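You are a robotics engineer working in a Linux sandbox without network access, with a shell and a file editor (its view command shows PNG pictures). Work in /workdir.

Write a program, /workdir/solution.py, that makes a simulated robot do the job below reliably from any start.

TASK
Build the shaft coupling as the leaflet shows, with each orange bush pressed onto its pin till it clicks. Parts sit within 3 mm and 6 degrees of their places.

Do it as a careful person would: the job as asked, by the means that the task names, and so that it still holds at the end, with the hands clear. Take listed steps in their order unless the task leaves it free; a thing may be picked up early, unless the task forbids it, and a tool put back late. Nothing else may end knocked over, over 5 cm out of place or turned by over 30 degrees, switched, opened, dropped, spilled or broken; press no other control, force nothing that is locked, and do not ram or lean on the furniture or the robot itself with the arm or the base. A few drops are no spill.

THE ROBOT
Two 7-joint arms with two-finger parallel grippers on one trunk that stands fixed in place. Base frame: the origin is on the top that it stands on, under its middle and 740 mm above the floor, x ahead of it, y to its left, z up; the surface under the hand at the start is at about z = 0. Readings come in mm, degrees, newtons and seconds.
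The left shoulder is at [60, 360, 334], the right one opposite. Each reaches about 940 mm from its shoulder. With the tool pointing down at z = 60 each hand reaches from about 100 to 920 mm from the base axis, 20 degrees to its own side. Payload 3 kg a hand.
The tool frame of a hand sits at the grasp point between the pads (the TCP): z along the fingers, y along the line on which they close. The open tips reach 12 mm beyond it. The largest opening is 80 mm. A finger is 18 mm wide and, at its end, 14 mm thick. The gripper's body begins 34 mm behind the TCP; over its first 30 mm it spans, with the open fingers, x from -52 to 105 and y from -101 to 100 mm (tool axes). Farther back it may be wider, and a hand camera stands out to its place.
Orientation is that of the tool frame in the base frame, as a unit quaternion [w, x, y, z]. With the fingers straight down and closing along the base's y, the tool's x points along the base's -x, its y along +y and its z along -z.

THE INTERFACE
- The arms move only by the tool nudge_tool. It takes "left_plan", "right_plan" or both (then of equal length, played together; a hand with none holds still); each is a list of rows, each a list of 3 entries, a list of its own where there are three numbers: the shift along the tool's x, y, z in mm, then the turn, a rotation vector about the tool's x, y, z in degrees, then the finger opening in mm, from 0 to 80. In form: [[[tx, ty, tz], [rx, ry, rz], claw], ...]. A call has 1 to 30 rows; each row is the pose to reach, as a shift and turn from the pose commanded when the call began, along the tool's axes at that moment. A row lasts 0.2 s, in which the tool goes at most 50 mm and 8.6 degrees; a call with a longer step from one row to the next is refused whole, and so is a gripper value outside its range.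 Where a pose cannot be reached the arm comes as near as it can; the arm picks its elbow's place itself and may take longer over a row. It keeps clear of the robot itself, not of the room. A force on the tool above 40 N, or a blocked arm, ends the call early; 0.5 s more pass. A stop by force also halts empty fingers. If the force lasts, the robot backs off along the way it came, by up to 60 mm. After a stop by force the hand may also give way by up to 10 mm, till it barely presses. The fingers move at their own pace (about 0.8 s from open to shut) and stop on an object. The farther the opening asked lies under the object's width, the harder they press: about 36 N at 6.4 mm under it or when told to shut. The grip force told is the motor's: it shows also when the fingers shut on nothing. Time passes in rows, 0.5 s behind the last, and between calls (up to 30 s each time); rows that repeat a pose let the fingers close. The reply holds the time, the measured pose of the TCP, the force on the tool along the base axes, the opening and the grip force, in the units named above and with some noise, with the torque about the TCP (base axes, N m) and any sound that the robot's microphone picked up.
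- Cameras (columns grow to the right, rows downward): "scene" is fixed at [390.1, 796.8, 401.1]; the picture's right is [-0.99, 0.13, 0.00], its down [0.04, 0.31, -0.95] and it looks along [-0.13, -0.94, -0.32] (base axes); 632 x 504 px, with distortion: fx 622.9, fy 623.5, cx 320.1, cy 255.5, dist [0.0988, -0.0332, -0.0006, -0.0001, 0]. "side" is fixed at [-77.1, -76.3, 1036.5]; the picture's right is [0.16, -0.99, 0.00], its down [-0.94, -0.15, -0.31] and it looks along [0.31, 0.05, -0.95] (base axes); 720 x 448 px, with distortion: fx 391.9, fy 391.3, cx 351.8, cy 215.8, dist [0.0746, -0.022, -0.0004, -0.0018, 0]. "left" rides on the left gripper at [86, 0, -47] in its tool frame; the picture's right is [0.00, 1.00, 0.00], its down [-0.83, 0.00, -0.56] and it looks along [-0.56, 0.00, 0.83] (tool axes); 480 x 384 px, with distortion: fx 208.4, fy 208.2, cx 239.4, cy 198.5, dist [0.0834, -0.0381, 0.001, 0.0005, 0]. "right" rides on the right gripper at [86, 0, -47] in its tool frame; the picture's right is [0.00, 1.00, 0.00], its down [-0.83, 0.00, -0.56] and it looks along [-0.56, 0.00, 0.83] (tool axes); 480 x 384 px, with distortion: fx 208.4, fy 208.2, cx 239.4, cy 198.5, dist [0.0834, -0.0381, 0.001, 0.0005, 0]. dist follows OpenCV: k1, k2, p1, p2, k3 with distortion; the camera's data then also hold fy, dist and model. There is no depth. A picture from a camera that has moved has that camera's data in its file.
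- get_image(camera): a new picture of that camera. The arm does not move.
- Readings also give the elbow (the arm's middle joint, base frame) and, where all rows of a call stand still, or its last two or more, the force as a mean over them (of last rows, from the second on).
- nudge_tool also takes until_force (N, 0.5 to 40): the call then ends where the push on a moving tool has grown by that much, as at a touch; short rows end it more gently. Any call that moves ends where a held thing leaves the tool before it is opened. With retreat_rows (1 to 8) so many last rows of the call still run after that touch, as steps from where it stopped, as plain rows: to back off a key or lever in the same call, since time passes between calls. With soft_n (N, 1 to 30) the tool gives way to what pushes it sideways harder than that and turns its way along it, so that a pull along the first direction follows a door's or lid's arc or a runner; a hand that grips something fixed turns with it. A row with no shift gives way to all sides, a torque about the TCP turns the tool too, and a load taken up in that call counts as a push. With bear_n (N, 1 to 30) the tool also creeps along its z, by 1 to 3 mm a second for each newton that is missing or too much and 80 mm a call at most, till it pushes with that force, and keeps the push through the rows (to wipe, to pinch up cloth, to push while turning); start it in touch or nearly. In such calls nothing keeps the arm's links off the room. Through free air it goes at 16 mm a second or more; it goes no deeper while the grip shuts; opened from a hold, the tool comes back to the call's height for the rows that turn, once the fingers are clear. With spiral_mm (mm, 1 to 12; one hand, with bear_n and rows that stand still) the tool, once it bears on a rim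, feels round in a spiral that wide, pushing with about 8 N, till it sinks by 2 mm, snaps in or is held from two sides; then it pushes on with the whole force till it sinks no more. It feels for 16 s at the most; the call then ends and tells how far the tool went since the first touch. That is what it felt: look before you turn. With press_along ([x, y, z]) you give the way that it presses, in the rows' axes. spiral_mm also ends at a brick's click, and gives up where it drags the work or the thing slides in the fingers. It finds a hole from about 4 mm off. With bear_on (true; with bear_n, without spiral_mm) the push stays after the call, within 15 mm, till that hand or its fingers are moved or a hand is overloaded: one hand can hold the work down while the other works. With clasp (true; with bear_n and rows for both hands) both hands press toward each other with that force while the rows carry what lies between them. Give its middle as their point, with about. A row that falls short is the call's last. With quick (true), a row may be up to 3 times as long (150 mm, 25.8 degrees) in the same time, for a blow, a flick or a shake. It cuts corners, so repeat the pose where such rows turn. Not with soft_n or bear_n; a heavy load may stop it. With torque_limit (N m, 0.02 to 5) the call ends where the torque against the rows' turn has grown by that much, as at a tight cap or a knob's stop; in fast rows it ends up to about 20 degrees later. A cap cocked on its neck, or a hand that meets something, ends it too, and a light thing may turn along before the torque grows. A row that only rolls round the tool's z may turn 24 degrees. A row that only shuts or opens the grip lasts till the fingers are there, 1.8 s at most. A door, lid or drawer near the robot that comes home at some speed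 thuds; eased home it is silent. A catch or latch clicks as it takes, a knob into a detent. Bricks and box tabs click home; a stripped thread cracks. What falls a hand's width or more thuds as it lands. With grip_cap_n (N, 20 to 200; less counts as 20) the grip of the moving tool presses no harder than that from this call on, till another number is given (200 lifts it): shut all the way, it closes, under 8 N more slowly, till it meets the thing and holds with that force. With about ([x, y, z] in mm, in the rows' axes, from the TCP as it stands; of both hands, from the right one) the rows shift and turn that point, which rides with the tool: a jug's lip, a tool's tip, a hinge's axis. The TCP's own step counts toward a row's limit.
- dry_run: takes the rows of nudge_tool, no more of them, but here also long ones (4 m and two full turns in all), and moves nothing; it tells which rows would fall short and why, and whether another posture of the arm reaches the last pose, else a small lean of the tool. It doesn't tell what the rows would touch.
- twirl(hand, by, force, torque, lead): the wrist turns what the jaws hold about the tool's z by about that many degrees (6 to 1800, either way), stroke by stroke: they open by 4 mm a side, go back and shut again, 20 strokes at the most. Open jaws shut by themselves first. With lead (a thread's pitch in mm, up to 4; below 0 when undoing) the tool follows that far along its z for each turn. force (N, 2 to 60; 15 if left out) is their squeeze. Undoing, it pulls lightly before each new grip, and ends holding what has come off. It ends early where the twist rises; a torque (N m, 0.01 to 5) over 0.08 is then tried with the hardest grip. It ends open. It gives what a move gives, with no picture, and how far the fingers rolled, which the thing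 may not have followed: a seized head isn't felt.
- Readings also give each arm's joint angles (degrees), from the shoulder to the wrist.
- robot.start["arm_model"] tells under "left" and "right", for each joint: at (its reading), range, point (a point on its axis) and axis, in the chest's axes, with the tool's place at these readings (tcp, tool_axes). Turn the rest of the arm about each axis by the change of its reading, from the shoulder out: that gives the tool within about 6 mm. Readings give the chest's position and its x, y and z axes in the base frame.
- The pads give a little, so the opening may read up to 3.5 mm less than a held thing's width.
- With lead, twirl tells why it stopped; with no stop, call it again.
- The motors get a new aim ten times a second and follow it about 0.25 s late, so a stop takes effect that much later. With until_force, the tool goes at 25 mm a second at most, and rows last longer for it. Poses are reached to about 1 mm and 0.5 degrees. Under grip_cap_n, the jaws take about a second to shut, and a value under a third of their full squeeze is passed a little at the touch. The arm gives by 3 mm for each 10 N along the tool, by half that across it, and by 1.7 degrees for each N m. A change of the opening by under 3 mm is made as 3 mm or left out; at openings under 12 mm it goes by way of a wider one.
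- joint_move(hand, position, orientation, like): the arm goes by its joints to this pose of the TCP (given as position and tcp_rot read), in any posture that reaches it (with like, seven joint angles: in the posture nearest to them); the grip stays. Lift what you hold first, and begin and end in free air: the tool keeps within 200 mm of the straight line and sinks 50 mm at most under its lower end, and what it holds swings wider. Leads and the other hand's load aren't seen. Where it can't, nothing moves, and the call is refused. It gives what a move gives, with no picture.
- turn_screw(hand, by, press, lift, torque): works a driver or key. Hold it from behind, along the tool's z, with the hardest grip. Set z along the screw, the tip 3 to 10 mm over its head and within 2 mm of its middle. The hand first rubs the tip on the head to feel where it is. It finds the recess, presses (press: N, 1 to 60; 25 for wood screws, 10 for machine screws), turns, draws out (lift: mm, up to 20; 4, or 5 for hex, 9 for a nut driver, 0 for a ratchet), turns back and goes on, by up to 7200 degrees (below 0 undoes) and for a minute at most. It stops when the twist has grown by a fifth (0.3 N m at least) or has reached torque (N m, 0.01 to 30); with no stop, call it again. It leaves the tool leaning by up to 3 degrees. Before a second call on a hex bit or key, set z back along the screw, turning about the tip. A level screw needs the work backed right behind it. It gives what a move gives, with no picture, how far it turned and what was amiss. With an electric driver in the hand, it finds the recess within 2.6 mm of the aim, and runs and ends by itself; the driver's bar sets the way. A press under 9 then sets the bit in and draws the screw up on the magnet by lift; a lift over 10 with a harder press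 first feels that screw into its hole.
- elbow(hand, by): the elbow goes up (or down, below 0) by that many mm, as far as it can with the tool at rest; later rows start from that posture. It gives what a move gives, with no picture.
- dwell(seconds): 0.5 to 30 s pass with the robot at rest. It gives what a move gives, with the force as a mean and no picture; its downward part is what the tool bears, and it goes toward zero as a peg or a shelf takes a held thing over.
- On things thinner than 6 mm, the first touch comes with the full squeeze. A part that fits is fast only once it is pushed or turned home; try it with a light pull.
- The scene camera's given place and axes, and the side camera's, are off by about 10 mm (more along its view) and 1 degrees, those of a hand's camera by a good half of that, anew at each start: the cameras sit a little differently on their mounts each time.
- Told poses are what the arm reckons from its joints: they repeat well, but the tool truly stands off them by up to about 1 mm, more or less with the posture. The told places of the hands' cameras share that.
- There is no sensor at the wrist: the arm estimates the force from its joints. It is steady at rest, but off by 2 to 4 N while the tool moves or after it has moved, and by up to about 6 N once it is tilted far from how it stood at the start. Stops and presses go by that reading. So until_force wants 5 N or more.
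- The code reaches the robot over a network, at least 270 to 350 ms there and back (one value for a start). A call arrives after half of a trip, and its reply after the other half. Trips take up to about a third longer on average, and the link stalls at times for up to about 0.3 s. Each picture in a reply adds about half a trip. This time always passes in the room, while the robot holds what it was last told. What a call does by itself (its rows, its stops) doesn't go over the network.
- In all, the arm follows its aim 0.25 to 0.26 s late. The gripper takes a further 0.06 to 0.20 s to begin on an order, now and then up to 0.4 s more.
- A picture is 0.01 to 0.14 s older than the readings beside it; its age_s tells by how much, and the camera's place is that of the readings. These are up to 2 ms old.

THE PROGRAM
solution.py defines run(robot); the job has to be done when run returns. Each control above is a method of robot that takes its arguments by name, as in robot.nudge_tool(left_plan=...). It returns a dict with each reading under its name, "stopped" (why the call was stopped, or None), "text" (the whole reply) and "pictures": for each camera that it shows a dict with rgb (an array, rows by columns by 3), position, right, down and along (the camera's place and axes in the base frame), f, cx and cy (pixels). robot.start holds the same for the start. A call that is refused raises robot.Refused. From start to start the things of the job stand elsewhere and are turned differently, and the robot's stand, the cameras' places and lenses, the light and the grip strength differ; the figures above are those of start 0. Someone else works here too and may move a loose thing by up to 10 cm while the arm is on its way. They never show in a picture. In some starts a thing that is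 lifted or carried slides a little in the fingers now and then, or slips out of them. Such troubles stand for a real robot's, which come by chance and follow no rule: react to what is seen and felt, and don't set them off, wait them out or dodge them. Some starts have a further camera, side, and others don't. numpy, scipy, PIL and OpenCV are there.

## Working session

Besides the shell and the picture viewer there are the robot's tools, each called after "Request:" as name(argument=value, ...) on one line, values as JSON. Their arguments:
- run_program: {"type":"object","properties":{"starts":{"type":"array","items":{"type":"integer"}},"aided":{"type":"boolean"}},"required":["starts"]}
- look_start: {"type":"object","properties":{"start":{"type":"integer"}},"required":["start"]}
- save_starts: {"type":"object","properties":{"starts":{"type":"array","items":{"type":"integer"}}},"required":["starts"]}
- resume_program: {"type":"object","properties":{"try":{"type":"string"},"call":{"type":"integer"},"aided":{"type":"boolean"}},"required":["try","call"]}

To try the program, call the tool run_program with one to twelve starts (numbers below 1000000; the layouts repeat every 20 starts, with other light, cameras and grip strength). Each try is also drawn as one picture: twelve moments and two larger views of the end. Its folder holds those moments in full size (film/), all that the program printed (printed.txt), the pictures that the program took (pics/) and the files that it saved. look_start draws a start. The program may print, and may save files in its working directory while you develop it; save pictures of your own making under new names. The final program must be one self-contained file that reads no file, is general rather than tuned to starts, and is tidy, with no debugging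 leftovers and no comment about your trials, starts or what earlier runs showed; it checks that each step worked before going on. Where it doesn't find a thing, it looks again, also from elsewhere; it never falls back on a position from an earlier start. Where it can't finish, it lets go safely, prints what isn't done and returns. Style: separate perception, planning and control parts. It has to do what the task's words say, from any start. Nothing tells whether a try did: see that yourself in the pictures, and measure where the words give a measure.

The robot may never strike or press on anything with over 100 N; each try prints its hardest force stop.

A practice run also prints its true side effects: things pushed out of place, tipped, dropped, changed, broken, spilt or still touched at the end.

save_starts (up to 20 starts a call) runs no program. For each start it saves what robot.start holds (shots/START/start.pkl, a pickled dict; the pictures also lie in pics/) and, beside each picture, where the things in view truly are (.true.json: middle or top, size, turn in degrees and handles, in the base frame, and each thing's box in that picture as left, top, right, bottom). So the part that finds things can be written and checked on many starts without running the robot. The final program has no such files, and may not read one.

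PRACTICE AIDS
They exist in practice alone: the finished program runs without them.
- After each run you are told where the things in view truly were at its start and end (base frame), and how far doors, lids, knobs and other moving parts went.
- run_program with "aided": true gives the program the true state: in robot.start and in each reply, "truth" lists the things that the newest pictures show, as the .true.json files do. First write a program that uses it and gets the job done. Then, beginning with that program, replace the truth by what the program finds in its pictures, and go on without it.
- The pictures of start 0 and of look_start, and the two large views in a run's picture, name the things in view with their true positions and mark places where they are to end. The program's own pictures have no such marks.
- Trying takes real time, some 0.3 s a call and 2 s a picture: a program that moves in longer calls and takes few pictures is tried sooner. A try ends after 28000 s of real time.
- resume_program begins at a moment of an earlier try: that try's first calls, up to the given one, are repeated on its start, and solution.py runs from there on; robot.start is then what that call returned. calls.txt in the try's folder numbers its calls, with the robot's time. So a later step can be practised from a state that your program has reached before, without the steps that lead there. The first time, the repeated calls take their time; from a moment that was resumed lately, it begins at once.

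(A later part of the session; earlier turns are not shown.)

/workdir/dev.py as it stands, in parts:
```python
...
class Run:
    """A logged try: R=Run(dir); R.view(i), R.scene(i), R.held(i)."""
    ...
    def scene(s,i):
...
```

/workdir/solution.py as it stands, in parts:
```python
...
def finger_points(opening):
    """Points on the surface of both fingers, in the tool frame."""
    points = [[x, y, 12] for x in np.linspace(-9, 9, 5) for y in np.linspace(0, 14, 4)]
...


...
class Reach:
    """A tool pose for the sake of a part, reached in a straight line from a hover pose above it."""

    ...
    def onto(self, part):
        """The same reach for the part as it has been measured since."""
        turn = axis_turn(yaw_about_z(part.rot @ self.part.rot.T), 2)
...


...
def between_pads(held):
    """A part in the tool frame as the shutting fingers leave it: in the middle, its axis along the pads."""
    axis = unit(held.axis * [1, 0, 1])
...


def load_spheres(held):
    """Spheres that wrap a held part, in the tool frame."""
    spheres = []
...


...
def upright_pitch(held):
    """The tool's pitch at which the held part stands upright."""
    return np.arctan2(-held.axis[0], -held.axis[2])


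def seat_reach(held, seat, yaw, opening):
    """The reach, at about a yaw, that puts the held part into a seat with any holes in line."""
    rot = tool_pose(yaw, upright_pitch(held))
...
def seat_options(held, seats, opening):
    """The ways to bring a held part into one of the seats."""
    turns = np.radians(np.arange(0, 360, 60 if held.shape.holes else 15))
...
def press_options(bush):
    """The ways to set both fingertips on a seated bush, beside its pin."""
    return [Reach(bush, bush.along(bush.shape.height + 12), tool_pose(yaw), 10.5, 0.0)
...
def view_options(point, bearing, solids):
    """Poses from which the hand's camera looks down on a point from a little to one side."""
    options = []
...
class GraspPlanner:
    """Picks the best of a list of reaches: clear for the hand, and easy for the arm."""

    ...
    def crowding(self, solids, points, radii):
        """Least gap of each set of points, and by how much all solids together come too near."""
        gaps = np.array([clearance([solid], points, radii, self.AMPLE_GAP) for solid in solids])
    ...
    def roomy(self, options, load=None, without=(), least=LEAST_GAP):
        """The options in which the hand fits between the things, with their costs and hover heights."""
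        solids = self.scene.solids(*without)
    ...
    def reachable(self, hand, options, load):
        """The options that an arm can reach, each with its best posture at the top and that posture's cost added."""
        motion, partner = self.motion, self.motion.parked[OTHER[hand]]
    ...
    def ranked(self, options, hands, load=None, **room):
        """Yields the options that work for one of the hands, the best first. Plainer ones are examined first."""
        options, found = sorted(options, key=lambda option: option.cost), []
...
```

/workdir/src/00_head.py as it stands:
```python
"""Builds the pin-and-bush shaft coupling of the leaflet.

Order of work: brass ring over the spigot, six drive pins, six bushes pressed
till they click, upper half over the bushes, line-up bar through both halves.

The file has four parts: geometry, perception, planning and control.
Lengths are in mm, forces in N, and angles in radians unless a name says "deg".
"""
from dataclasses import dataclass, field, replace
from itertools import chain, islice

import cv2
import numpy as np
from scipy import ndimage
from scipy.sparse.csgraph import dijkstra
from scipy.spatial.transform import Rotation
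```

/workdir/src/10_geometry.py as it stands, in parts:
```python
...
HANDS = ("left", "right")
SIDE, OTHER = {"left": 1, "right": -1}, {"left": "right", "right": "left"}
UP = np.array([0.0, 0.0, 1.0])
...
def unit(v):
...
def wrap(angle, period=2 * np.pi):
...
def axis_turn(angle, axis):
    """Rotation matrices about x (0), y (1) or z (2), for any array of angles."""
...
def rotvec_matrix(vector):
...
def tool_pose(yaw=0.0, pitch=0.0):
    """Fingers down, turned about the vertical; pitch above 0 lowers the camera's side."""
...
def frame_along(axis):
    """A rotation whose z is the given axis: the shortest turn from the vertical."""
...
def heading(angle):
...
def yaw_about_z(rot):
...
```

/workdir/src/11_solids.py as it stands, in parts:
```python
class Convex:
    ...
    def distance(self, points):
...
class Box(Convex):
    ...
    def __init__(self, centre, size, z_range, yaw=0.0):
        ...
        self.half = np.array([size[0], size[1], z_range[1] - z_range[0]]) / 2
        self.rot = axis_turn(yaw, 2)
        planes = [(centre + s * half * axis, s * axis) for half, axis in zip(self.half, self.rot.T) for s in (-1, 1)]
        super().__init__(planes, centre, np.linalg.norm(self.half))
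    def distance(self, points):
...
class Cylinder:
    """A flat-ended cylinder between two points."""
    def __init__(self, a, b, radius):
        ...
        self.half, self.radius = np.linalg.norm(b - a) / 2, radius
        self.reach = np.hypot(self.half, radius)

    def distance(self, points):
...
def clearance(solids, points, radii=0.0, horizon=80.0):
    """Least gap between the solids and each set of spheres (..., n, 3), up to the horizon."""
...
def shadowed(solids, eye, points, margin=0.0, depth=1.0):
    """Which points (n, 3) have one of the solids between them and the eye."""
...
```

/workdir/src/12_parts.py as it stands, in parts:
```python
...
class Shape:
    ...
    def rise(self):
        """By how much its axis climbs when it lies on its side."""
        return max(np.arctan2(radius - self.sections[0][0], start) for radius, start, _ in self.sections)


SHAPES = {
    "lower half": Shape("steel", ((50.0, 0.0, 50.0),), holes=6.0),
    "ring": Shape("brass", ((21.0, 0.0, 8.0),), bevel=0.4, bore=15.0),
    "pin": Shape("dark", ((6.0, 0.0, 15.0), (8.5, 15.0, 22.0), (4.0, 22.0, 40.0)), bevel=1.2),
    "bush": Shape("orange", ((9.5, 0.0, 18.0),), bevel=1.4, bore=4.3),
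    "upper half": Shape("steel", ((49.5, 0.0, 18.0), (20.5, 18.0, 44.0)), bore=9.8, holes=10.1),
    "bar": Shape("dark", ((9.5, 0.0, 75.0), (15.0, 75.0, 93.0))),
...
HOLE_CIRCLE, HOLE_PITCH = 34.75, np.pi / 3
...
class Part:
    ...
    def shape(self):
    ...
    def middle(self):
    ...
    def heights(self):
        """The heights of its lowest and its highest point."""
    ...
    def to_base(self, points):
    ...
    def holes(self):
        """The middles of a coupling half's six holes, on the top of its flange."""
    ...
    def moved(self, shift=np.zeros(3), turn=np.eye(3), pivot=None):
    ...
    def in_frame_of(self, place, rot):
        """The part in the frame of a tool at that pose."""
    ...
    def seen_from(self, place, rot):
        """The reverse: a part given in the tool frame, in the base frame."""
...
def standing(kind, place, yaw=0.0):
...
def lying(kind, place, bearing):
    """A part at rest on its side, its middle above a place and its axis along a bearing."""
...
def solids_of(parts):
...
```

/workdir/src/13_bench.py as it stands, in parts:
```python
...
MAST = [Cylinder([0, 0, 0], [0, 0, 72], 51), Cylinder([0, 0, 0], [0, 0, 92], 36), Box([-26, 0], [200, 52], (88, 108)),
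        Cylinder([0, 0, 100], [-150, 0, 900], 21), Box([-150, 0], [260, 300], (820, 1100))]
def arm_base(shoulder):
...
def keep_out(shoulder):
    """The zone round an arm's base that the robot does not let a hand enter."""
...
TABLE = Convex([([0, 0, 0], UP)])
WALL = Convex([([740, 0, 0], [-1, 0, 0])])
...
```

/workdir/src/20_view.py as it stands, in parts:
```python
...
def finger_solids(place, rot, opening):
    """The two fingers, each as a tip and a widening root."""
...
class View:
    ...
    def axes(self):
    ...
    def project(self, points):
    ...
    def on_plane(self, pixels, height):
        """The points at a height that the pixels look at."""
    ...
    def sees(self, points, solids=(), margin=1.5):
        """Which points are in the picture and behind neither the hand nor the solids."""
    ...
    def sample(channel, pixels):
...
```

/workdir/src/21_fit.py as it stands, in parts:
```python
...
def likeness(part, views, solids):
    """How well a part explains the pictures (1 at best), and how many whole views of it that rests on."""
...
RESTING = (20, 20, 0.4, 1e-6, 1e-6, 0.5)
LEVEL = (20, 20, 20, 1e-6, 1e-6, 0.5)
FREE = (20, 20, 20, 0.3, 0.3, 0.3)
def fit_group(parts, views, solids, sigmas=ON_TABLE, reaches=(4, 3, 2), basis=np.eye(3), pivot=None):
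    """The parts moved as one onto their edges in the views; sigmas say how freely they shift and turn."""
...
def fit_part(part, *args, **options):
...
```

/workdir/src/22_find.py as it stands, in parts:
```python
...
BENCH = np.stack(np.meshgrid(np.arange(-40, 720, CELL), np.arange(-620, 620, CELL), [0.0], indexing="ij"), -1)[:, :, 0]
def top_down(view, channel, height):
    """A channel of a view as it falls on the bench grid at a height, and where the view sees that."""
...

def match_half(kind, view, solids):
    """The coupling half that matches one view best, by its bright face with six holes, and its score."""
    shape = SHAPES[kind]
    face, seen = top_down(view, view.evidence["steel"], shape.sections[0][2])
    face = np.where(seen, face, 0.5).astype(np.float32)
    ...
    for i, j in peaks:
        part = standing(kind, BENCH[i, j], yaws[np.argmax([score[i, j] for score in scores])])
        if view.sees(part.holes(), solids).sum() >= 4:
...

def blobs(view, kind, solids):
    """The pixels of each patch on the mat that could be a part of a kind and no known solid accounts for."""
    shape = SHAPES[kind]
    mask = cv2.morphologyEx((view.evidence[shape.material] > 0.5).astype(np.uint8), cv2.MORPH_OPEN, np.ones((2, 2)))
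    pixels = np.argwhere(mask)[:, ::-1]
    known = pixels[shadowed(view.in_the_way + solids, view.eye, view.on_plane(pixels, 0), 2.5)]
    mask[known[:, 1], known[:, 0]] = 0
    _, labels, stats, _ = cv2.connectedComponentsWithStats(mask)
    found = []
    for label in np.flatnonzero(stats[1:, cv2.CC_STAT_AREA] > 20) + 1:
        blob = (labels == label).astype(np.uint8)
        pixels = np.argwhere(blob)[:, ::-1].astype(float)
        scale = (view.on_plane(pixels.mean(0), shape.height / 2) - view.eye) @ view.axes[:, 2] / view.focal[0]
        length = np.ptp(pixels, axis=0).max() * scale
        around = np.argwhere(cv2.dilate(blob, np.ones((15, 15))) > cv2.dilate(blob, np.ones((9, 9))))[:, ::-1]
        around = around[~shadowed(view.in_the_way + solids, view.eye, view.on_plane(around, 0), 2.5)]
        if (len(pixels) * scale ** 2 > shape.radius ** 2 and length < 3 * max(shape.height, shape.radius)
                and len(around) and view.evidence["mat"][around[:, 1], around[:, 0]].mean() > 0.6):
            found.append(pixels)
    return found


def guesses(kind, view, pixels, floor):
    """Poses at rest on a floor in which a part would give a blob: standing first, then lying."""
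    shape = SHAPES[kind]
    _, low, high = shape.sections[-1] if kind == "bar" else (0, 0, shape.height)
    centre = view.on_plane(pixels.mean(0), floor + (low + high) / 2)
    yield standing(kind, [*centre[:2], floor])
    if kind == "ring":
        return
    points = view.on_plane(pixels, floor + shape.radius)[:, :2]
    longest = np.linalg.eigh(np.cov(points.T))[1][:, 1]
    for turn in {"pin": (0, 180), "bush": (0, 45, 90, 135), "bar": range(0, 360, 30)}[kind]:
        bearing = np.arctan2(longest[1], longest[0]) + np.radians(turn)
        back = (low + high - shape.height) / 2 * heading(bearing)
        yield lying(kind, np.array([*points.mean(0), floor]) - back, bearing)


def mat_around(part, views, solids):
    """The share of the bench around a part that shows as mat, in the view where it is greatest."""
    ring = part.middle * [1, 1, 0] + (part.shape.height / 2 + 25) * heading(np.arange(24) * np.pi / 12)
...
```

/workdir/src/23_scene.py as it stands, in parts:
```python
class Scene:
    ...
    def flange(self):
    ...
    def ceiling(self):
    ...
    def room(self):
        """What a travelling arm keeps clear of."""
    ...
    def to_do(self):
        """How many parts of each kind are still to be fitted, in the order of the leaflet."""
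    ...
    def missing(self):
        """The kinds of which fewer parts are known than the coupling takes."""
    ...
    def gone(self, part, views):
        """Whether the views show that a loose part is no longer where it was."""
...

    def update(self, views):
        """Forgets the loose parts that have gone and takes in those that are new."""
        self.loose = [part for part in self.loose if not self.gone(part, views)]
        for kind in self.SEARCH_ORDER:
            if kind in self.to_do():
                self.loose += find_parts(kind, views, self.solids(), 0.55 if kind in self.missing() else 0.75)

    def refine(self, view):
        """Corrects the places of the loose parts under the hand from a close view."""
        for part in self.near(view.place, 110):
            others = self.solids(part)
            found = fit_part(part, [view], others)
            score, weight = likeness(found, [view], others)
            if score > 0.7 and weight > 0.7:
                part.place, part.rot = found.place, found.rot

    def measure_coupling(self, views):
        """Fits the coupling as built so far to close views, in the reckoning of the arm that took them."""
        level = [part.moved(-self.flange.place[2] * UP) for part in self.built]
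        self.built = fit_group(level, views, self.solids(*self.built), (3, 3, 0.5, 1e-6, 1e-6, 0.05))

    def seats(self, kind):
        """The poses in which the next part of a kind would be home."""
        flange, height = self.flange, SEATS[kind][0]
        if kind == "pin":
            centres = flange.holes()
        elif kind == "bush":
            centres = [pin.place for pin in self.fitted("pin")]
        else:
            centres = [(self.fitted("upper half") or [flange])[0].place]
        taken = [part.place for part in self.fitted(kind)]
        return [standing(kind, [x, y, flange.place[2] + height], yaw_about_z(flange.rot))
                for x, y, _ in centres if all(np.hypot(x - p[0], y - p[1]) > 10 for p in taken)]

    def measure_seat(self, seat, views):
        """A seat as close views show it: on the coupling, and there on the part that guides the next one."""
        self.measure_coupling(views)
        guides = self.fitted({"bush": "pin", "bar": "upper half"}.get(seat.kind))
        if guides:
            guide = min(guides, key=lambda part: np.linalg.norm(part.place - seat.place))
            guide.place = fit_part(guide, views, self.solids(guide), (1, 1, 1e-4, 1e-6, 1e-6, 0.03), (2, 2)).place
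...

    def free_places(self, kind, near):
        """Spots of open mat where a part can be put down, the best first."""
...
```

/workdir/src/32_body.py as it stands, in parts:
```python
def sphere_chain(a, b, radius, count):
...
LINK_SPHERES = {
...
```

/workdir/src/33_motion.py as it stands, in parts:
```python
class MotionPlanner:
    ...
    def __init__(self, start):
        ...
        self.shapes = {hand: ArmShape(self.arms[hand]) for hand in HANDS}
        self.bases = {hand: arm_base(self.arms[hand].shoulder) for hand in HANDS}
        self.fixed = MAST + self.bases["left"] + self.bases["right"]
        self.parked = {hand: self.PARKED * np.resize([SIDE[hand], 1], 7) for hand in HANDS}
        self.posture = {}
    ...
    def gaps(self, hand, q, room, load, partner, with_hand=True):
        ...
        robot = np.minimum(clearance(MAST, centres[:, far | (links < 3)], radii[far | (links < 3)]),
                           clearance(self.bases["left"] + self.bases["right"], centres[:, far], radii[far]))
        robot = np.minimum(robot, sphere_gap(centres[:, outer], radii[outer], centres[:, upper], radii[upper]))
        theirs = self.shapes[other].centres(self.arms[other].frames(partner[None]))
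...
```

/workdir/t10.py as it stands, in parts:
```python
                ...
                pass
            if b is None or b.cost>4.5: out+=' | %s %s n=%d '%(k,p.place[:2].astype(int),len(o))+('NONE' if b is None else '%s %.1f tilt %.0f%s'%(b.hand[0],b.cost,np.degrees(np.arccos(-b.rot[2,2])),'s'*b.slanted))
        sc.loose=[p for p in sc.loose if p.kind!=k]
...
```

```bash
cd /workdir && cp -r src bak/b016 && python - <<'EOF'
import re
def sub(path, old, new, count=1):
    s = open(path).read(); assert old in s, (path, old); open(path, 'w').write(s.replace(old, new, count))

# ---- motion: keep-out zone
sub('src/33_motion.py', '''        self.bases = {hand: arm_base(self.arms[hand].shoulder) for hand in HANDS}
        self.fixed = MAST + self.bases["left"] + self.bases["right"]
''', '''        self.bases = [solid for arm in self.arms.values() for solid in arm_base(arm.shoulder)]
        self.zones = [solid for arm in self.arms.values() for solid in keep_out(arm.shoulder)]
        self.fixed = MAST + self.bases
''')
sub('src/33_motion.py', '''                           clearance(self.bases["left"] + self.bases["right"], centres[:, far], radii[far]))
''', '''                           clearance(self.bases, centres[:, far], radii[far]))
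        robot = np.minimum(robot, clearance(self.zones, centres[:, far], radii[far]) + self.ROBOT_GAP)
''')

# ---- parts: settle angle
sub('src/12_parts.py', '''        return max(np.arctan2(radius - self.sections[0][0], start) for radius, start, _ in self.sections)
''', '''        return max(np.arctan2(radius - self.sections[0][0], start) for radius, start, _ in self.sections)

    @property
    def safe_lean(self):
        """A lean from which it surely settles on its foot."""
        return 0.6 * np.arctan2(self.sections[0][0], self.height / 2)
''')
EOF
cat > src/34_grasp.py <<'EOF'


def finger_points(opening):
    """Points on the surface of both fingers, in the tool frame."""
    points = [[x, y, 12] for x in np.linspace(-9, 9, 5) for y in np.linspace(0, 14, 4)]
    for z, thick, half in ((6, 14.6, 9.2), (0, 15.3, 9.4), (-7, 16, 9.5), (-15, 21, 10), (-24, 26, 11), (-33, 31, 11.5)):
        points += [[x, y, z] for x in (-half, half) for y in np.linspace(0, thick, 4)]
        points += [[x, y, z] for x in (-half / 2, 0, half / 2) for y in (0, thick)]
    points = np.array(points) + [0, opening / 2, 0]
    return np.vstack([points, points * [1, -1, 1]])


# Spheres that follow the gripper's body closely: palm, camera with its rod, rear box and wrist.
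BODY_SPHERES = np.array(
    [[x, y, -45, 12] for x in (-11, 0, 11) for y in np.linspace(-90, 90, 15)]
    + sphere_chain([0, -70, -72], [0, 70, -72], 32, 7)
    + [[x, y, z, 8] for x, z in ((92, -58), (98, -67), (83, -67)) for y in (-4, 4)]
    + sphere_chain([35, 0, -76], [78, 0, -68], 8, 5)
    + sphere_chain([-46, -36, -52], [-46, 36, -52], 8, 7) + sphere_chain([-32, -36, -46], [-32, 36, -46], 10, 6)
    + sphere_chain([-40, -33, -66], [-40, 33, -66], 14, 4)
    + [[0, 0, -140, 48]] + [[x, y, -122, 30] for x in (-38, 38) for y in (-38, 38)], float)
PAD_CORNERS = np.array([[x, 0, z] for x in (-9, 9) for z in (12, -7)], float)
CAMERA_PLACE, CAMERA_ALONG = np.array([86.0, 0.0, -47.0]), unit([-0.56, 0.0, 0.83])

# How far above a part's foot the fingers end when they hold it, and how near the hand may come to the mat.
FINGER_FLOOR = {"ring": 2.5, "pin": 25.0, "bush": 4.5, "upper half": 26.0, "bar": 77.5}
LYING_BAR_FLOOR, MAT_GAP = 50.0, 2.5
# Changes to a grip that may make room for it: spare opening, lift, shift toward the camera's side, and cost.
GRIP_VARIANTS = ((14, 0, 0, 0.0), (7, 0, 0, 0.2), (7, 3, 0, 1.6), (7, 0, 5, 2.0), (7, 0, -5, 2.0), (7, 6, 0, 3.5))


class Hold(Enum):
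    """What a grip is good for."""

    FIT = "seating the part"
    STAND = "standing the part up on the mat"
    SHIFT = "moving the part as it lies"


@dataclass
class Reach:
    """A tool pose for the sake of a part, reached in a straight line from a hover pose above it."""

    part: Part
    place: np.ndarray
    rot: np.ndarray
    opening: float
    cost: float
    slanted: bool = False
    hold: Hold = Hold.FIT
    top: float = 0.0
    hand: str = ""
    posture: np.ndarray = None

    @property
    def way_up(self):
        """The way back, per mm of height: straight up or, if slanted, as far along the fingers as is handy."""
        slope = self.rot[:2, 2] / self.rot[2, 2] * self.slanted
        return np.array([*slope / max(1.0, np.linalg.norm(slope) / 0.7), 1.0])

    @property
    def hover(self):
        return self.place + (self.top - self.place[2]) * self.way_up

    @property
    def held(self):
        return self.part.in_frame_of(self.place, self.rot)

    def onto(self, part):
        """The same reach for the part as it has been measured since."""
        turn = axis_turn(yaw_about_z(part.rot @ self.part.rot.T), 2)
        return replace(self, part=part, place=part.middle + turn @ (self.place - self.part.middle), rot=turn @ self.rot)

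    def resembles(self, other):
        return np.linalg.norm(self.place - other.place) < 12 and np.trace(self.rot.T @ other.rot) > 1 + 2 * np.cos(0.35)


def hang(spheres, rot):
    """How far spheres in the tool frame reach below the TCP."""
    return (spheres[:, 3] - spheres[:, :3] @ rot[2]).max()


def grip_floor(part):
    return LYING_BAR_FLOOR if part.kind == "bar" and not part.upright else FINGER_FLOOR[part.kind]


def grip_width(part):
    return next(2 * radius for radius, _, top in part.shape.sections if top > grip_floor(part))


def square_grip(part, yaw, pitch_deg, cost, hold, slanted=False):
    """A grip with the pads flat against the part's side, from its grip floor up."""
    rot = (frame_along(part.axis) if part.upright else np.eye(3)) @ tool_pose(yaw, np.radians(pitch_deg))
    place = part.along(grip_floor(part) - (PAD_CORNERS @ rot.T @ part.axis).min())
    return Reach(part, place, rot, grip_width(part), cost, slanted, hold)


def standing_grips(part):
    return [square_grip(part.moved(), yaw, pitch, abs(pitch) / 15 + 0.2 * slanted + 3 * (abs(pitch) > 40),
                        Hold.FIT if abs(pitch) < 40 else Hold.STAND, slanted)
            for yaw in np.radians(np.arange(0, 360, 15)) for pitch in (0, -10, 10, -20, 20, -30, 30, -38, -48, -58)
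            for slanted in (False, True)[:1 + (abs(pitch) > 10)]]


def lying_grips(part):
    """Grips from which a tilt of the hand stands the part up, and, as a last resort, any that get hold of it."""
    grips = []
    for end in [part.moved()] + [part.moved(turn=rotvec_matrix(np.pi * UP))] * (part.kind == "bush"):
        yaw = np.arctan2(end.axis[1], end.axis[0])
        for turn, best, cost in ((np.pi, 26, 0.0), (0.0, -46, 1.5)):
            grips += [square_grip(end, yaw + turn, pitch, cost + min(abs(pitch - best) / 6, 5), Hold.STAND)
                      for pitch in (30, 26, 20, 10, 0, -15, -30, -38, -46)]
    for yaw in np.radians(np.arange(0, 360, 15)):
        along = abs(part.axis @ heading(yaw + np.pi / 2))
        width = part.shape.height * along + 2 * part.shape.radius * np.sqrt(1 - along ** 2)
        grips += [Reach(part.moved(), part.middle * [1, 1, 0], tool_pose(yaw, np.radians(pitch)), width,
                        7 + 3 * along * (1 - along) + abs(pitch) / 15, hold=Hold.SHIFT) for pitch in (0, -20, 20, -38) if width < 65]
    return grips


def pick_options(part):
    """The ways to take a part: each of its grips in each variant that still has enough of it between the pads."""
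    bottom, top = part.heights
    options = []
    for grip in standing_grips(part) if part.upright else lying_grips(part):
        tips = (PAD_CORNERS @ grip.rot[2]).min()
        lowest = max(grip.place[2], MAT_GAP + max(bottom - tips, hang(BODY_SPHERES, grip.rot)))
        highest = (top - 5 if part.upright else part.middle[2] - 1) - tips
        for spare, lift, shift, cost in GRIP_VARIANTS:
            place = np.array([*grip.place[:2], lowest + lift]) + shift * unit(grip.rot[:, 0] * [1, 1, 0])
            if place[2] <= highest:
                hold = Hold.STAND if grip.hold is Hold.FIT and (lift > 3 or shift) else grip.hold
                options.append(replace(grip, place=place, opening=grip.opening + spare, cost=grip.cost + cost, hold=hold))
    return options


def between_pads(held):
    """A part in the tool frame as the shutting fingers leave it: in the middle, its axis along the pads."""
    axis = unit(held.axis * [1, 0, 1])
    turned = held.moved(turn=rotvec_matrix(np.cross(held.axis, axis)), pivot=held.along(-held.place @ held.axis))
    return turned.moved(-turned.place * [0, 1, 0])


def load_spheres(held):
    """Spheres that wrap a held part, in the tool frame."""
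    spheres = []
    for radius, low, high in held.shape.sections:
        if radius < 16:
            spheres += sphere_chain(held.along(low + radius / 2), held.along(high), radius + 1, int((high - low) / radius) + 2)
        else:
            size = max((high - low) / 2, 7)
            ring = (radius - size + 2) * heading(np.arange(12) * np.pi / 6) + (low + high) / 2 * UP
            spheres += [[*point, size + 1] for point in held.to_base(ring)]
    return np.array(spheres)


def upright_pitch(held):
    """The tool's pitch at which the held part stands upright."""
    return np.arctan2(-held.axis[0], -held.axis[2])


def seat_reach(held, seat, yaw, opening):
    """The reach, at about a yaw, that puts the held part into a seat with any holes in line."""
    rot = tool_pose(yaw, upright_pitch(held))
    if held.shape.holes:
        rot = axis_turn(wrap(yaw_about_z(seat.rot) - yaw_about_z(rot @ held.rot), HOLE_PITCH), 2) @ rot
    return Reach(seat, seat.place - rot @ held.place, rot, opening, 0.0)


def seat_options(held, seats, opening):
    """The ways to bring a held part into one of the seats."""
    turns = np.radians(np.arange(0, 360, 60 if held.shape.holes else 15))
    return [seat_reach(held, seat, yaw_about_z(seat.rot) + turn, opening) for seat in seats for turn in turns]


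def rest_options(held, taken_by, spots, opening):
    """The ways to put a held part on the mat: upright, else so near it that it settles, else as it was taken."""
    pitches = [(np.arcsin(-taken_by.rot[2, 0]), 8.0)]
    if taken_by.hold is not Hold.SHIFT:
        upright = upright_pitch(held)
        shares = (0.0, 0.5, 1.0) if abs(upright) > np.radians(40) else (0.0,)
        pitches += [(upright - np.sign(upright) * share * held.shape.safe_lean, 2 * share) for share in shares]
    options = []
    for index, spot in enumerate(spots):
        for pitch, cost in pitches:
            for yaw in np.radians(np.arange(0, 360, 30)):
                rot = tool_pose(yaw, pitch)
                part = held.seen_from(np.zeros(3), rot)
                place = spot - part.middle * [1, 1, 0] - part.heights[0] * UP
                options.append(Reach(part.moved(place), place, rot, opening, cost + 0.2 * index))
    return options


def press_options(bush):
    """The ways to set both fingertips on a seated bush, beside its pin."""
    return [Reach(bush, bush.along(bush.shape.height + 12), tool_pose(yaw), 10.5, 0.0)
            for yaw in np.radians(np.arange(0, 360, 15))]


def view_options(point, bearing, solids):
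    """Poses from which the hand's camera looks down on a point from a little to one side."""
    options = []
    for lean, height in ((80, 270), (150, 260), (10, 300), (240, 290)):
        eye = point * [1, 1, 0] + lean * heading(bearing) + height * UP
        blocked = shadowed(solids, eye, point[None] * [1, 1, 0] + 10 * UP, 10)[0]
        for yaw in np.radians(np.arange(0, 360, 30)):
            rot = tool_pose(yaw, np.radians(-25))
            place = eye - rot @ CAMERA_PLACE
            hidden = shadowed(finger_solids(place, rot, 20), eye, point[None] * [1, 1, 0], 12)[0]
            aside = unit(point - eye) @ rot @ CAMERA_ALONG < np.cos(np.radians(35))
            options.append(Reach(None, place, rot, 20.0, abs(lean - 80) / 100 + 3 * blocked + 4 * (hidden or aside), top=place[2]))
    return options


class GraspPlanner:
    """Picks the best of a list of reaches: clear for the hand, and easy for the arm."""

    LEAST_GAP, AMPLE_GAP, BATCH = 1.5, 8.0, 48

    def __init__(self, motion, scene):
        self.motion, self.scene = motion, scene
        self.failed = []

    def crowding(self, solids, points, radii):
        """Least gap of each set of points, and by how much all solids together come too near."""
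        gaps = np.array([clearance([solid], points, radii, self.AMPLE_GAP) for solid in solids])
        return gaps.min(0), (1 - gaps / self.AMPLE_GAP).sum(0)

    def roomy(self, options, load=None, without=(), least=LEAST_GAP):
        """The options in which the hand fits between the things, with their costs and hover heights."""
        solids = self.scene.solids(*without)
        places, rots = np.array([o.place for o in options]), np.array([o.rot for o in options])
        rises = np.array([0, 12, 28, 50, 75])[:, None, None] * np.array([o.way_up for o in options])[:, None, None]

        def swept(local):
            return (places[:, None, None] + (local @ rots.transpose(0, 2, 1))[:, None] + rises).reshape(len(options), -1, 3)

        shapes = {opening: finger_points(opening) for opening in {o.opening for o in options}}
        fingers = swept(np.array([shapes[o.opening] for o in options]))
        body, radii = swept(BODY_SPHERES[:, :3]), np.tile(BODY_SPHERES[:, 3], 5)
        gaps, costs = zip(self.crowding(solids, fingers, 0.0), self.crowding(solids, body, radii + 3),
                          self.crowding([TABLE], body, radii), self.crowding(self.motion.zones, fingers, -least),
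                          self.crowding(self.motion.zones, body, radii - least))
        kept = {}
        for index in np.flatnonzero(np.min(gaps, 0) > least):
            option = options[index]
            carried = load_spheres(option.held) if load is None else load
            lifted = option.place + carried[:, :3] @ option.rot.T + rises[index, 1:]
            if option.slanted and clearance(solids, lifted, carried[:, 3]).min() < least:
                continue
            blind = shadowed(solids, option.place + option.rot @ CAMERA_PLACE, option.part.middle[None])[0]
            cost = 1.5 * sum(c[index] for c in costs) + 0.6 * blind + 2.5 * sum(map(option.resembles, self.failed))
            top = self.scene.ceiling() + self.motion.ROOM_GAP + hang(np.vstack([LINK_SPHERES[6], carried]), option.rot) + 4
            option = replace(option, cost=option.cost + cost, top=max(top, option.place[2] + 40))
            pose = (option.place.tobytes(), option.rot.tobytes(), option.slanted)
            kept[pose] = min(option, kept.get(pose, option), key=lambda o: o.cost)
        return list(kept.values())

    def reachable(self, hand, options, load):
        """The options that an arm can reach, each with its best posture at the top and that posture's cost added."""
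        motion, partner = self.motion, self.motion.parked[OTHER[hand]]
        hovers, places, rots = (np.array([getattr(o, name) for o in options]) for name in ("hover", "place", "rot"))
        q, index = motion.postures(hand, hovers, rots)
        cost = motion.strain(hand, q) + 0.2 * motion.travel(q, motion.posture[hand])
        order = np.argsort(cost)
        distinct = order[np.unique(np.c_[index, np.round(q / 0.45)][order], axis=0, return_index=True)[1]]
        q, index, cost = q[distinct], index[distinct], cost[distinct]
        if len(q) == 0:
            return []
        robot, free = motion.gaps(hand, q, self.scene.room(), load, partner)
        good = (robot > motion.ROBOT_GAP) & (free > motion.ROOM_GAP)
        lower, things = q, [TABLE, WALL] + self.scene.things()
        for share in (0.33, 0.67, 1.0):
            q, index, cost, robot, lower = (values[good] for values in (q, index, cost, robot, lower))
            if len(q) == 0:
                return []
            lower = motion.follow(hand, lower, (hovers + share * (places - hovers))[index], rots[index])
            good = np.isfinite(lower[:, 0])
            lower[~good] = q[~good]
            near, free = motion.gaps(hand, lower, things, None, partner, with_hand=False)
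            good &= (near > motion.ROBOT_GAP - 4) & (free > motion.ROOM_GAP)
            robot = np.minimum(robot, near)
        cost = cost + np.maximum(45 - robot, 0) / 25 + np.maximum(motion.strain(hand, lower) - motion.strain(hand, q), 0)
        best = {index[k]: k for k in np.flatnonzero(good)[np.argsort(-cost[good])]}
        return [replace(options[i], hand=hand, posture=q[k], cost=options[i].cost + cost[k]) for i, k in best.items()]

    def ranked(self, options, hands, load=None, **room):
        """Yields the options that work for one of the hands, the best first. Plainer ones are examined first."""
        options, found = sorted(options, key=lambda option: option.cost), []
        for start in range(0, len(options), self.BATCH):
            batch, later = options[start:start + self.BATCH], options[start + self.BATCH:]
            batch = batch if batch[0].part is None else self.roomy(batch, load, **room)
            found += [reach for hand in hands if batch for reach in self.reachable(hand, batch, load)]
            found.sort(key=lambda reach: reach.cost)
            while found and (not later or found[0].cost < later[0].cost + 0.4):
                yield found.pop(0)
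EOF
sed -i 's/^from dataclasses import dataclass, field, replace/from dataclasses import dataclass, replace\nfrom enum import Enum/' src/00_head.py
sed -i "s/'%s %.1f tilt %.0f%s'%(b.hand\[0\],b.cost,np.degrees(np.arccos(-b.rot\[2,2\])),'s'\*b.slanted)/'%s %.1f p%.0f%s %s z%.0f'%(b.hand[0],b.cost,np.degrees(np.arcsin(-b.rot[2,0])),'s'*b.slanted,b.hold.name,b.place[2])/" t10.py
export OMP_NUM_THREADS=1 OPENBLAS_NUM_THREADS=1; (python t10.py 0 1 2 3 4 5 6 7 8 9 > v/o1.txt 2>&1 &) ; python t10.py 10 11 12 13 14 15 16 17 18 19 > v/o2.txt 2>&1; sleep 20; cat v/o1.txt v/o2.txt
```

```text
0 15s 
1 11s 
2 19s  | upper half [ 202 -448] n=2448 r 4.6 p-38s FIT z41
3 27s  | bush [ 165 -330] n=2400 l 12.5 p-58s STAND z22
4 20s 
5 13s 
6 18s 
7 14s 
8 14s 
9 13s 
10 23s 
11 11s 
12 11s 
13 11s 
14 14s 
15 17s 
16 20s  | bush [ 108 -246] n=2400 l 6.3 p30s STAND z19
17 12s 
18 14s 
19 13s 
```

```bash
cd /workdir && cat > t21.py <<'EOF'
exec(open('dev.py').read())
from collections import Counter
rng=np.random.default_rng(int(sys.argv[1])); C=Counter(); t0=time.time()
for name,i in (('013_start24',60),('013_start38',40),('013_start23',50),('013_start25',40),('012_start21',50)):
    R=Run(name); sc=R.scene(i); gp=GraspPlanner(R.mp,sc); n=0
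    while n<22:
        src=rng.choice(sc.loose); c=src.middle+(sc.flange.place-src.middle)*rng.uniform(0,0.9)+rng.normal(0,45,3); c[2]=0
        kind=rng.choice(['pin','pin','bush','bar'] if n%6==0 else ['pin','pin','bush']); p=lying(kind,c,rng.uniform(0,7))
        L=load_spheres(p)
        if clearance(sc.solids(),L[:,:3],L[:,3]-1.5)<0: continue
        if clearance(sc.solids(),L[:,:3],L[:,3])>25 and rng.uniform()<0.8: continue
        n+=1; sc.loose.append(p); o=pick_options(p)
        b=next(gp.ranked(o,HANDS,without=[p]),None); tag='direct'
        if b is None: b=next(gp.ranked(o,HANDS,without=sc.loose),None); tag='after blockers'
        if b is None: print('NONE',name,kind,p.middle,p.axis, 'gaps furn %.0f robot %.0f zone %.0f leaflet %.0f'%tuple(clearance(S,L[:,:3],L[:,3]) for S in (sc.furniture,sc.robot_solids,R.mp.zones,[sc.leaflet]))); C[kind,'none']+=1
        else:
            res=''
            if b.hold is Hold.STAND:
                held=between_pads(b.held); sp=sc.free_places(kind,c)
                r=next(gp.ranked(rest_options(held,b,sp[:2],25),[b.hand],load_spheres(held),without=[p]),None)
                res='no rest' if r is None else 'lean %.0f'%(round(np.degrees(np.arccos(min(1,r.part.axis[2])))/5)*5)
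            C[kind,tag,b.hold.name,res]+=1
        sc.loose.remove(p)
for k in sorted(C): print(k,C[k])
print(time.time()-t0)
EOF
export OMP_NUM_THREADS=1 OPENBLAS_NUM_THREADS=1; (python t21.py 1 > v/o1.txt 2>&1 &) ; python t21.py 2 > v/o2.txt 2>&1; sleep 30; cat v/o1.txt v/o2.txt | sed 's/np.str_//g'
```

```text
NONE 013_start23 bush [117.17   2.08   9.5 ] [-0.69  0.72  0.  ] gaps furn 42 robot 50 zone 80 leaflet 80
NONE 013_start23 pin [ 96.67 -12.53   9.21] [0.06 0.98 0.16] gaps furn 67 robot 37 zone 80 leaflet 80
NONE 013_start23 pin [130.41 277.88   9.21] [ 0.07 -0.98  0.16] gaps furn 11 robot 16 zone 8 leaflet 80
NONE 013_start23 pin [115.34  -4.08   9.21] [0.9  0.41 0.16] gaps furn 35 robot 43 zone 80 leaflet 80
NONE 013_start25 bar [337.83 -95.89  12.88] [-0.99 -0.11  0.07] gaps furn 24 robot 80 zone 80 leaflet 80
(('bar'), 'direct', 'SHIFT', '') 1
(('bar'), 'direct', 'STAND', 'lean 0') 2
(('bar'), 'direct', 'STAND', 'lean 5') 1
(('bar'), 'none') 1
(('bush'), 'after blockers', 'SHIFT', '') 1
(('bush'), 'after blockers', 'STAND', 'lean 15') 1
(('bush'), 'direct', 'SHIFT', '') 9
(('bush'), 'direct', 'STAND', 'lean 15') 12
(('bush'), 'direct', 'STAND', 'lean 30') 3
(('bush'), 'direct', 'STAND', 'lean 90') 4
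(('bush'), 'none') 1
(('pin'), 'after blockers', 'SHIFT', '') 2
(('pin'), 'after blockers', 'STAND', 'lean 0') 2
(('pin'), 'after blockers', 'STAND', 'lean 80') 1
(('pin'), 'direct', 'SHIFT', '') 34
(('pin'), 'direct', 'STAND', 'lean 0') 16
(('pin'), 'direct', 'STAND', 'lean 10') 3
(('pin'), 'direct', 'STAND', 'lean 5') 5
(('pin'), 'direct', 'STAND', 'lean 80') 8
(('pin'), 'none') 3
281.8293001651764
NONE 013_start24 pin [215.99  45.29   9.21] [0.23 0.96 0.16] gaps furn -1 robot 80 zone 80 leaflet 80
NONE 013_start23 pin [164.62  47.     9.21] [0.05 0.98 0.16] gaps furn -1 robot 80 zone 80 leaflet 80
NONE 013_start23 bush [87.81 -9.52  9.5 ] [ 0.8   0.59 -0.  ] gaps furn 67 robot 24 zone 80 leaflet 80
NONE 013_start23 bush [59.13 47.38  9.5 ] [ 0.97 -0.22 -0.  ] gaps furn 80 robot 12 zone 80 leaflet 80
NONE 013_start23 bush [115.15   7.27   9.5 ] [-0.98 -0.2  -0.  ] gaps furn 43 robot 45 zone 80 leaflet 80
NONE 013_start23 pin [ 176.91 -299.31    9.21] [-0.92  0.35  0.16] gaps furn 80 robot 43 zone 28 leaflet 80
NONE 012_start21 pin [597.06 324.17   9.21] [0.92 0.36 0.16] gaps furn 80 robot 80 zone 80 leaflet 4
(('bar'), 'direct', 'STAND', 'lean 0') 2
(('bar'), 'direct', 'STAND', 'lean 85') 1
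(('bush'), 'after blockers', 'SHIFT', '') 1
(('bush'), 'after blockers', 'STAND', 'lean 15') 1
(('bush'), 'direct', 'SHIFT', '') 9
(('bush'), 'direct', 'STAND', 'lean 15') 10
(('bush'), 'direct', 'STAND', 'lean 30') 9
(('bush'), 'direct', 'STAND', 'lean 90') 7
(('bush'), 'none') 3
(('pin'), 'after blockers', 'SHIFT', '') 1
(('pin'), 'after blockers', 'STAND', 'lean 0') 2
(('pin'), 'direct', 'SHIFT', '') 24
(('pin'), 'direct', 'STAND', 'lean 0') 23
(('pin'), 'direct', 'STAND', 'lean 10') 2
(('pin'), 'direct', 'STAND', 'lean 5') 4
(('pin'), 'direct', 'STAND', 'lean 80') 7
(('pin'), 'none') 4
292.0905647277832
```

```bash
cd /workdir && python - <<'EOF'
def sub(path, old, new, count=1):
    s = open(path).read(); assert old in s, (path, old); open(path, 'w').write(s.replace(old, new, count))
s = open('src/34_grasp.py').read()
a, b = s.index('def square_grip'), s.index('def pick_options')
s = s[:a] + '''def tilts(pitches_deg):
    """Each pitch with the ways to come in at it (upright or slanted) and what that costs."""
    return [(np.radians(pitch), slanted, 0.2 * slanted) for pitch in pitches_deg for slanted in (False, True)[:1 + (abs(pitch) > 10)]]


def square_place(part, rot):
    """Where the TCP stands to have the pads flat against the part's side, from its grip floor up."""
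    return part.along(grip_floor(part) - (PAD_CORNERS @ rot.T @ part.axis).min())


def standing_grips(part):
    grips = []
    for pitch, slanted, cost in tilts((0, -10, 10, -20, 20, -30, 30, -38, -48, -58)):
        steep = abs(pitch) > STEEP
        for rot in frame_along(part.axis) @ tool_pose(np.radians(np.arange(0, 360, 15)), pitch):
            grips.append(Reach(part, square_place(part, rot), rot, grip_width(part), cost + 3.8 * abs(pitch) + 3 * steep,
                               slanted, Hold.STAND if steep else Hold.FIT))
    return grips


def lying_grips(part):
    """Grips from which a tilt of the hand stands the part up, and, as a last resort, any that get hold of it."""
    grips, shape = [], part.shape
    for end in [part] + [part.moved(turn=rotvec_matrix(np.pi * UP))] * (part.kind == "bush"):
        yaw = np.arctan2(end.axis[1], end.axis[0])
        for turn, pitches, best in ((np.pi, (30, 26, 20, 10), 0.45), (0.0, (-46, -38, -30), -1.0)):
            for pitch, slanted, cost in tilts(pitches):
                rot = tool_pose(yaw + turn, pitch)
                grips.append(Reach(end, square_place(end, rot), rot, grip_width(end), cost + 9 * abs(pitch - best), slanted, Hold.STAND))
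    for yaw in np.radians(np.arange(0, 360, 15)):
        along = abs(part.axis @ heading(yaw + np.pi / 2))
        width = shape.height * along + 2 * shape.radius * np.sqrt(1 - along ** 2)
        for pitch, slanted, cost in tilts((0, -20, 20, 30, -35, -46)) if width < 65 else ():
            grips.append(Reach(part, part.middle * [1, 1, 0], tool_pose(yaw, pitch), width,
                               cost + 7 + 6 * along * (1 - along) + 3.8 * abs(pitch), slanted, Hold.SHIFT))
    return grips


''' + s[b:]
s = s.replace("for grip in standing_grips(part) if part.upright else lying_grips(part):", "for grip in (standing_grips if part.upright else lying_grips)(part.moved()):")
s = s.replace("LYING_BAR_FLOOR, MAT_GAP = 50.0, 2.5\n", "LYING_BAR_FLOOR, MAT_GAP = 50.0, 2.5\nSTEEP = np.radians(40)\n")
s = s.replace("if abs(upright) > np.radians(40) else", "if abs(upright) > STEEP else")
open('src/34_grasp.py', 'w').write(s)

# ---- perched search
s = open('src/22_find.py').read()
a = s.index('def blobs(')
s = s[:a] + '''def blobs(view, kind, solids):
    """Each patch that has the colour and size of a kind of part and lies outside the solids: its pixels, and the share of mat round it."""
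    shape = SHAPES[kind]
    mask = cv2.morphologyEx((view.evidence[shape.material] > 0.5).astype(np.uint8), cv2.MORPH_OPEN, np.ones((2, 2)))
    pixels = np.argwhere(mask)[:, ::-1]
    known = pixels[shadowed(view.in_the_way + solids, view.eye, view.on_plane(pixels, 0), 2.5)]
    mask[known[:, 1], known[:, 0]] = 0
    _, labels, stats, _ = cv2.connectedComponentsWithStats(mask)
    for label in np.flatnonzero(stats[1:, cv2.CC_STAT_AREA] > 20) + 1:
        blob = (labels == label).astype(np.uint8)
        pixels = np.argwhere(blob)[:, ::-1].astype(float)
        scale = (view.on_plane(pixels.mean(0), shape.height / 2) - view.eye) @ view.axes[:, 2] / view.focal[0]
        length = np.ptp(pixels, axis=0).max() * scale
        if len(pixels) * scale ** 2 > shape.radius ** 2 and length < 3 * max(shape.height, shape.radius):
            around = np.argwhere(cv2.dilate(blob, np.ones((15, 15))) > cv2.dilate(blob, np.ones((9, 9))))[:, ::-1]
            around = around[~shadowed(view.in_the_way + solids, view.eye, view.on_plane(around, 0), 2.5)]
            yield pixels, view.evidence["mat"][around[:, 1], around[:, 0]].sum() / max(len(around), 1)


def guesses(kind, view, pixels, floor):
    """Poses at rest on a floor in which a part would give a blob: standing first, then lying."""
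    shape = SHAPES[kind]
    _, low, high = shape.sections[-1] if kind == "bar" else (0, 0, shape.height)
    centre = view.on_plane(pixels.mean(0), floor + (low + high) / 2)
    yield standing(kind, [*centre[:2], floor])
    if kind == "ring":
        return
    points = view.on_plane(pixels, floor + shape.radius)[:, :2]
    longest = np.linalg.eigh(np.cov(points.T))[1][:, 1]
    for turn in {"pin": (0, 180), "bush": (0, 45, 90, 135), "bar": range(0, 360, 30)}[kind]:
        bearing = np.arctan2(longest[1], longest[0]) + np.radians(turn)
        back = (low + high - shape.height) / 2 * heading(bearing)
        yield lying(kind, np.array([*points.mean(0), floor]) - back, bearing)


def mat_around(part, views, solids):
    """The share of the bench around a part that shows as mat, in the view where it is greatest."""
    ring = part.middle * [1, 1, 0] + (part.shape.height / 2 + 25) * heading(np.arange(24) * np.pi / 12)
    shares = [0.0]
    for view in views:
        seen = view.sees(ring, solids + part.solids())
        if seen.sum() > 5:
            shares.append(view.sample(view.evidence["mat"], view.project(ring[seen])).mean())
    return max(shares)


def best_guess(kind, view, pixels, views, solids):
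    """The pose on the mat that explains a blob best in all views, with its score."""
    best = (0.0, None)
    for part in guesses(kind, view, pixels, 0.0):
        if likeness(part, [view], solids)[0] > 0.15:
            part = fit_part(fit_part(part, [view], solids, reaches=(5, 3)), views, solids, RESTING)
            score, weight = likeness(part, views, solids)
            score *= min(1.0, weight / 0.8) * min(1.0, mat_around(part, views, solids) / 0.85)
            if score > best[0] and clearance(solids, part.middle[None]) > 2:
                best = (score, part)
            if best[0] > 0.85:
                break
    return best


def find_parts(kind, views, solids, least=0.55):
    """The parts of a kind that the views show on the mat outside the known solids, the surest first."""
    if kind == "upper half":
        matches = [match_half(kind, view, solids)[1] for view in views]
        fitted = [fit_part(part, views, solids, RESTING) for part in matches if part is not None]
        scored = [(likeness(part, views, solids)[0], part) for part in fitted]
    else:
        scored, sure = [], []
        for view in views:
            for pixels, mat in list(blobs(view, kind, solids + solids_of(sure))):
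                score, part = best_guess(kind, view, pixels, views, solids + solids_of(sure)) if mat > 0.6 else (0.0, None)
                scored.append((score, part))
                if score > 0.8:
                    sure.append(part)
    found = []
    for score, part in sorted((entry for entry in scored if entry[0] > least), key=lambda entry: -entry[0]):
        if all(np.linalg.norm(part.middle - other.middle) > 1.5 * part.shape.radius for other in found):
            found.append(part)
    return found


def resting_poses(kind, centre, supports):
    """Poses on a grid round a place in which a part would rest on the mat or on the supports, as (places, rots)."""
    poses = [standing(kind, np.zeros(3))]
    if kind != "ring":
        poses += [lying(kind, np.zeros(3), bearing) for bearing in np.radians(np.arange(0, 180 if kind == "bush" else 360, 15))]
    spots = centre * [1, 1, 0] + np.mgrid[-36:37:3.0, -36:37:3.0, 0:1].reshape(3, -1).T
    places, rots = [], []
    for pose in poses:
        ends = [spots + pose.along(share * pose.shape.height) * [1, 1, 0] for share in (0.15, 0.85)]
        low, high = (floor_under(end, supports) for end in ends)
        for floors, slope in ((np.maximum(low, high), 0 * low), ((low + high) / 2, np.arctan2(high - low, 0.7 * pose.shape.height))):
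            turns = rotvec_matrix(slope[:, None] * np.cross(pose.axis, UP))
            places.append(spots + floors[:, None] * UP + pose.middle + turns @ (pose.place - pose.middle))
            rots.append(turns @ pose.rot)
    return np.concatenate(places), np.concatenate(rots)
'''
open('src/22_find.py', 'w').write(s)
EOF
```

```text
(no output)
```

```bash
cd /workdir && python - <<'EOF'
def sub(path, old, new, count=1):
    s = open(path).read(); assert old in s, (path, old); open(path, 'w').write(s.replace(old, new, count))
s = open('src/22_find.py').read()
s = s[:s.index('def resting_poses')] + '''def perch_guesses(kind, view, supports, marks):
    """Poses on or beside the supports in which a part would explain what a view shows outside the marks."""
    if kind == "upper half":
        yield from filter(None, (match_half(kind, view, (), floor)[1] for floor in (0.0, 16.0, 75.0)))
        return
    for pixels, _ in blobs(view, kind, marks):
        foot = view.on_plane(pixels.mean(0), 0)
        floors = {0.0} | {support.top for support in supports if shadowed([support], view.eye, foot[None], 4)[0]}
        for floor in floors:
            yield from (part for part in guesses(kind, view, pixels, floor, spread=(0, -30, 30))
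                        if clearance(supports, part.middle[None]) < part.shape.height)


def find_perched(kind, views, solids, supports, marks):
    """A list with the part, if any, that has come to rest on or against one of the supports."""
    best = (0.55, None)
    for view in views:
        scored = [(likeness(part, views, solids), part) for part in perch_guesses(kind, view, supports, marks)]
        for _, part in sorted(scored, key=lambda entry: -entry[0][0] * entry[0][1])[:4]:
            part = fit_part(fit_part(part, views, solids, LEVEL, (6, 4)), views, solids, FREE)
            score, weight = likeness(part, views, solids)
            if clearance(solids + [TABLE], part.middle[None]) > 0 and all(mark.distance(part.middle) > 0 for mark in marks):
                best = max(best, (score * min(1.0, weight / 1.4), part), key=lambda entry: entry[0])
    return [best[1]] if best[1] else []
'''
s = s.replace("def guesses(kind, view, pixels, floor):", "def guesses(kind, view, pixels, floor, spread=(0,)):")
s = s.replace('''    for turn in {"pin": (0, 180), "bush": (0, 45, 90, 135), "bar": range(0, 360, 30)}[kind]:''',
 '''    for turn in {"pin": [*spread, *np.add(spread, 180)], "bush": (0, 45, 90, 135), "bar": range(0, 360, 30)}[kind]:''')
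s = s.replace("def match_half(kind, view, solids):", "def match_half(kind, view, solids, floor=0.0):")
s = s.replace('face, seen = top_down(view, view.evidence["steel"], shape.sections[0][2])', 'face, seen = top_down(view, view.evidence["steel"], floor + shape.sections[0][2])')
s = s.replace("part = standing(kind, BENCH[i, j], yaws", "part = standing(kind, BENCH[i, j] + floor * UP, yaws")
open('src/22_find.py', 'w').write(s)
sub('src/11_solids.py', '''        self.rot = axis_turn(yaw, 2)
''', '''        self.rot, self.top = axis_turn(yaw, 2), z_range[1]
''')
sub('src/11_solids.py', '''        self.reach = np.hypot(self.half, radius)
''', '''        self.reach, self.top = np.hypot(self.half, radius), max(a[2], b[2])
''')
sub('src/12_parts.py', '''    @property
    def heights(self):''', '''    @property
    def perched(self):
        """Whether it rests on something other than the mat."""
        return self.heights[0] > 1.5 or abs(self.axis[2] - (1.0 if self.upright else np.sin(self.shape.rise))) > 0.004 + 0.1 * (not self.upright)

    @property
    def heights(self):''')

s = open('src/23_scene.py').read()
a, b = s.index('    def update(self, views):'), s.index('    def refine(')
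s = s[:a] + '''    def update(self, views):
        """Forgets the loose parts that have gone and takes in those that are new."""
        self.loose = [part for part in self.loose if not self.gone(part, views)]
        for kind in self.SEARCH_ORDER:
            if kind in self.to_do():
                self.loose += find_parts(kind, views, self.solids(), 0.55 if kind in self.missing() else 0.75)

    def search_perches(self, views):
        """Looks for the missing parts on the furniture and on the coupling's halves."""
        for kind in self.missing():
            halves = [part for part in self.built + self.loose if part.shape.holes]
            supports = [solid for solid in self.furniture if isinstance(solid, Box)] + solids_of(halves)
            marks = [solid for solid in self.solids(*halves) if solid not in supports]
            if SHAPES[kind].material == "dark":
                marks += [Cylinder(hole - UP, hole, half.shape.holes - 1) for half in halves for hole in half.holes()]
            self.loose += find_perched(kind, views, self.solids(), supports, marks)

''' + s[b:]
a, b = s.index('    def measure_coupling('), s.index('    def seats(')
s = s[:a] + '''    def measure_coupling(self, views):
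        """Fits the coupling as built so far to close views, in the reckoning of the arm that took them."""
        level = [part.moved(-self.flange.place[2] * UP) for part in self.built]
        found = fit_group(level, views, self.solids(*self.built), (3, 3, 0.5, 1e-6, 1e-6, 0.1), (5, 4, 3, 2))
        for part, measured in zip(self.built, found):
            part.place, part.rot = measured.place, measured.rot

    def check_seats(self, views):
        """Counts as fitted just those parts of the present step that the views show in their seats."""
        views = [view for view in views if np.hypot(*(view.eye - self.flange.place)[:2]) < 220 and view.sees(self.flange.holes()).sum() > 3]
        if not views:
            return
        self.measure_coupling(views)
        for kind in list(self.to_do())[:1]:
            for seat in self.seats(kind) + self.fitted(kind):
                others = self.solids(seat)
                found = fit_part(seat, views, others, (1, 1, 1e-4, 1e-6, 1e-6, 0.03), (3, 2, 2))
                score, weight = likeness(found, views, others)
                if seat not in self.built and score > 0.5 and weight > 0.4:
                    self.built.append(found)
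                elif seat in self.built and score < 0.3 and weight > 1.5:
                    self.built.remove(seat)

''' + s[b:]
a = s.index('    def free_places(')
s = s[:a] + '''    def free_places(self, kind, near, avoid):
        """Spots of open mat, some way apart, where a part can be put down: the best first."""
        grid = BENCH[110:260:8, 150:470:8].reshape(-1, 3)
        gap = clearance(self.solids(), grid[:, None] + 6 * UP, horizon=110.0) - SHAPES[kind].radius
        cost = np.linalg.norm(grid - near, axis=1) - 5 * gap + 1e3 * (gap < 30)
        for place in avoid:
            cost += 1e3 * (np.hypot(*(grid - place)[:, :2].T) < 140)
        spots = []
        for _ in range(6):
            spots.append(grid[cost.argmin()])
            cost += 1e4 * (np.linalg.norm(grid - spots[-1], axis=1) < 60)
        return spots
'''
open('src/23_scene.py', 'w').write(s)
EOF
sed -n 1,12p src/23_scene.py
```

```text
class Scene:
    """What is known of the bench: its furniture, the loose parts and the coupling so far."""

    SEARCH_ORDER = ("upper half", "ring", "bush", "bar", "pin")

    def __init__(self, robot_solids):
        self.robot_solids = robot_solids
        self.leaflet, self.furniture = None, []
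        self.built, self.loose = [], []

    @property
```

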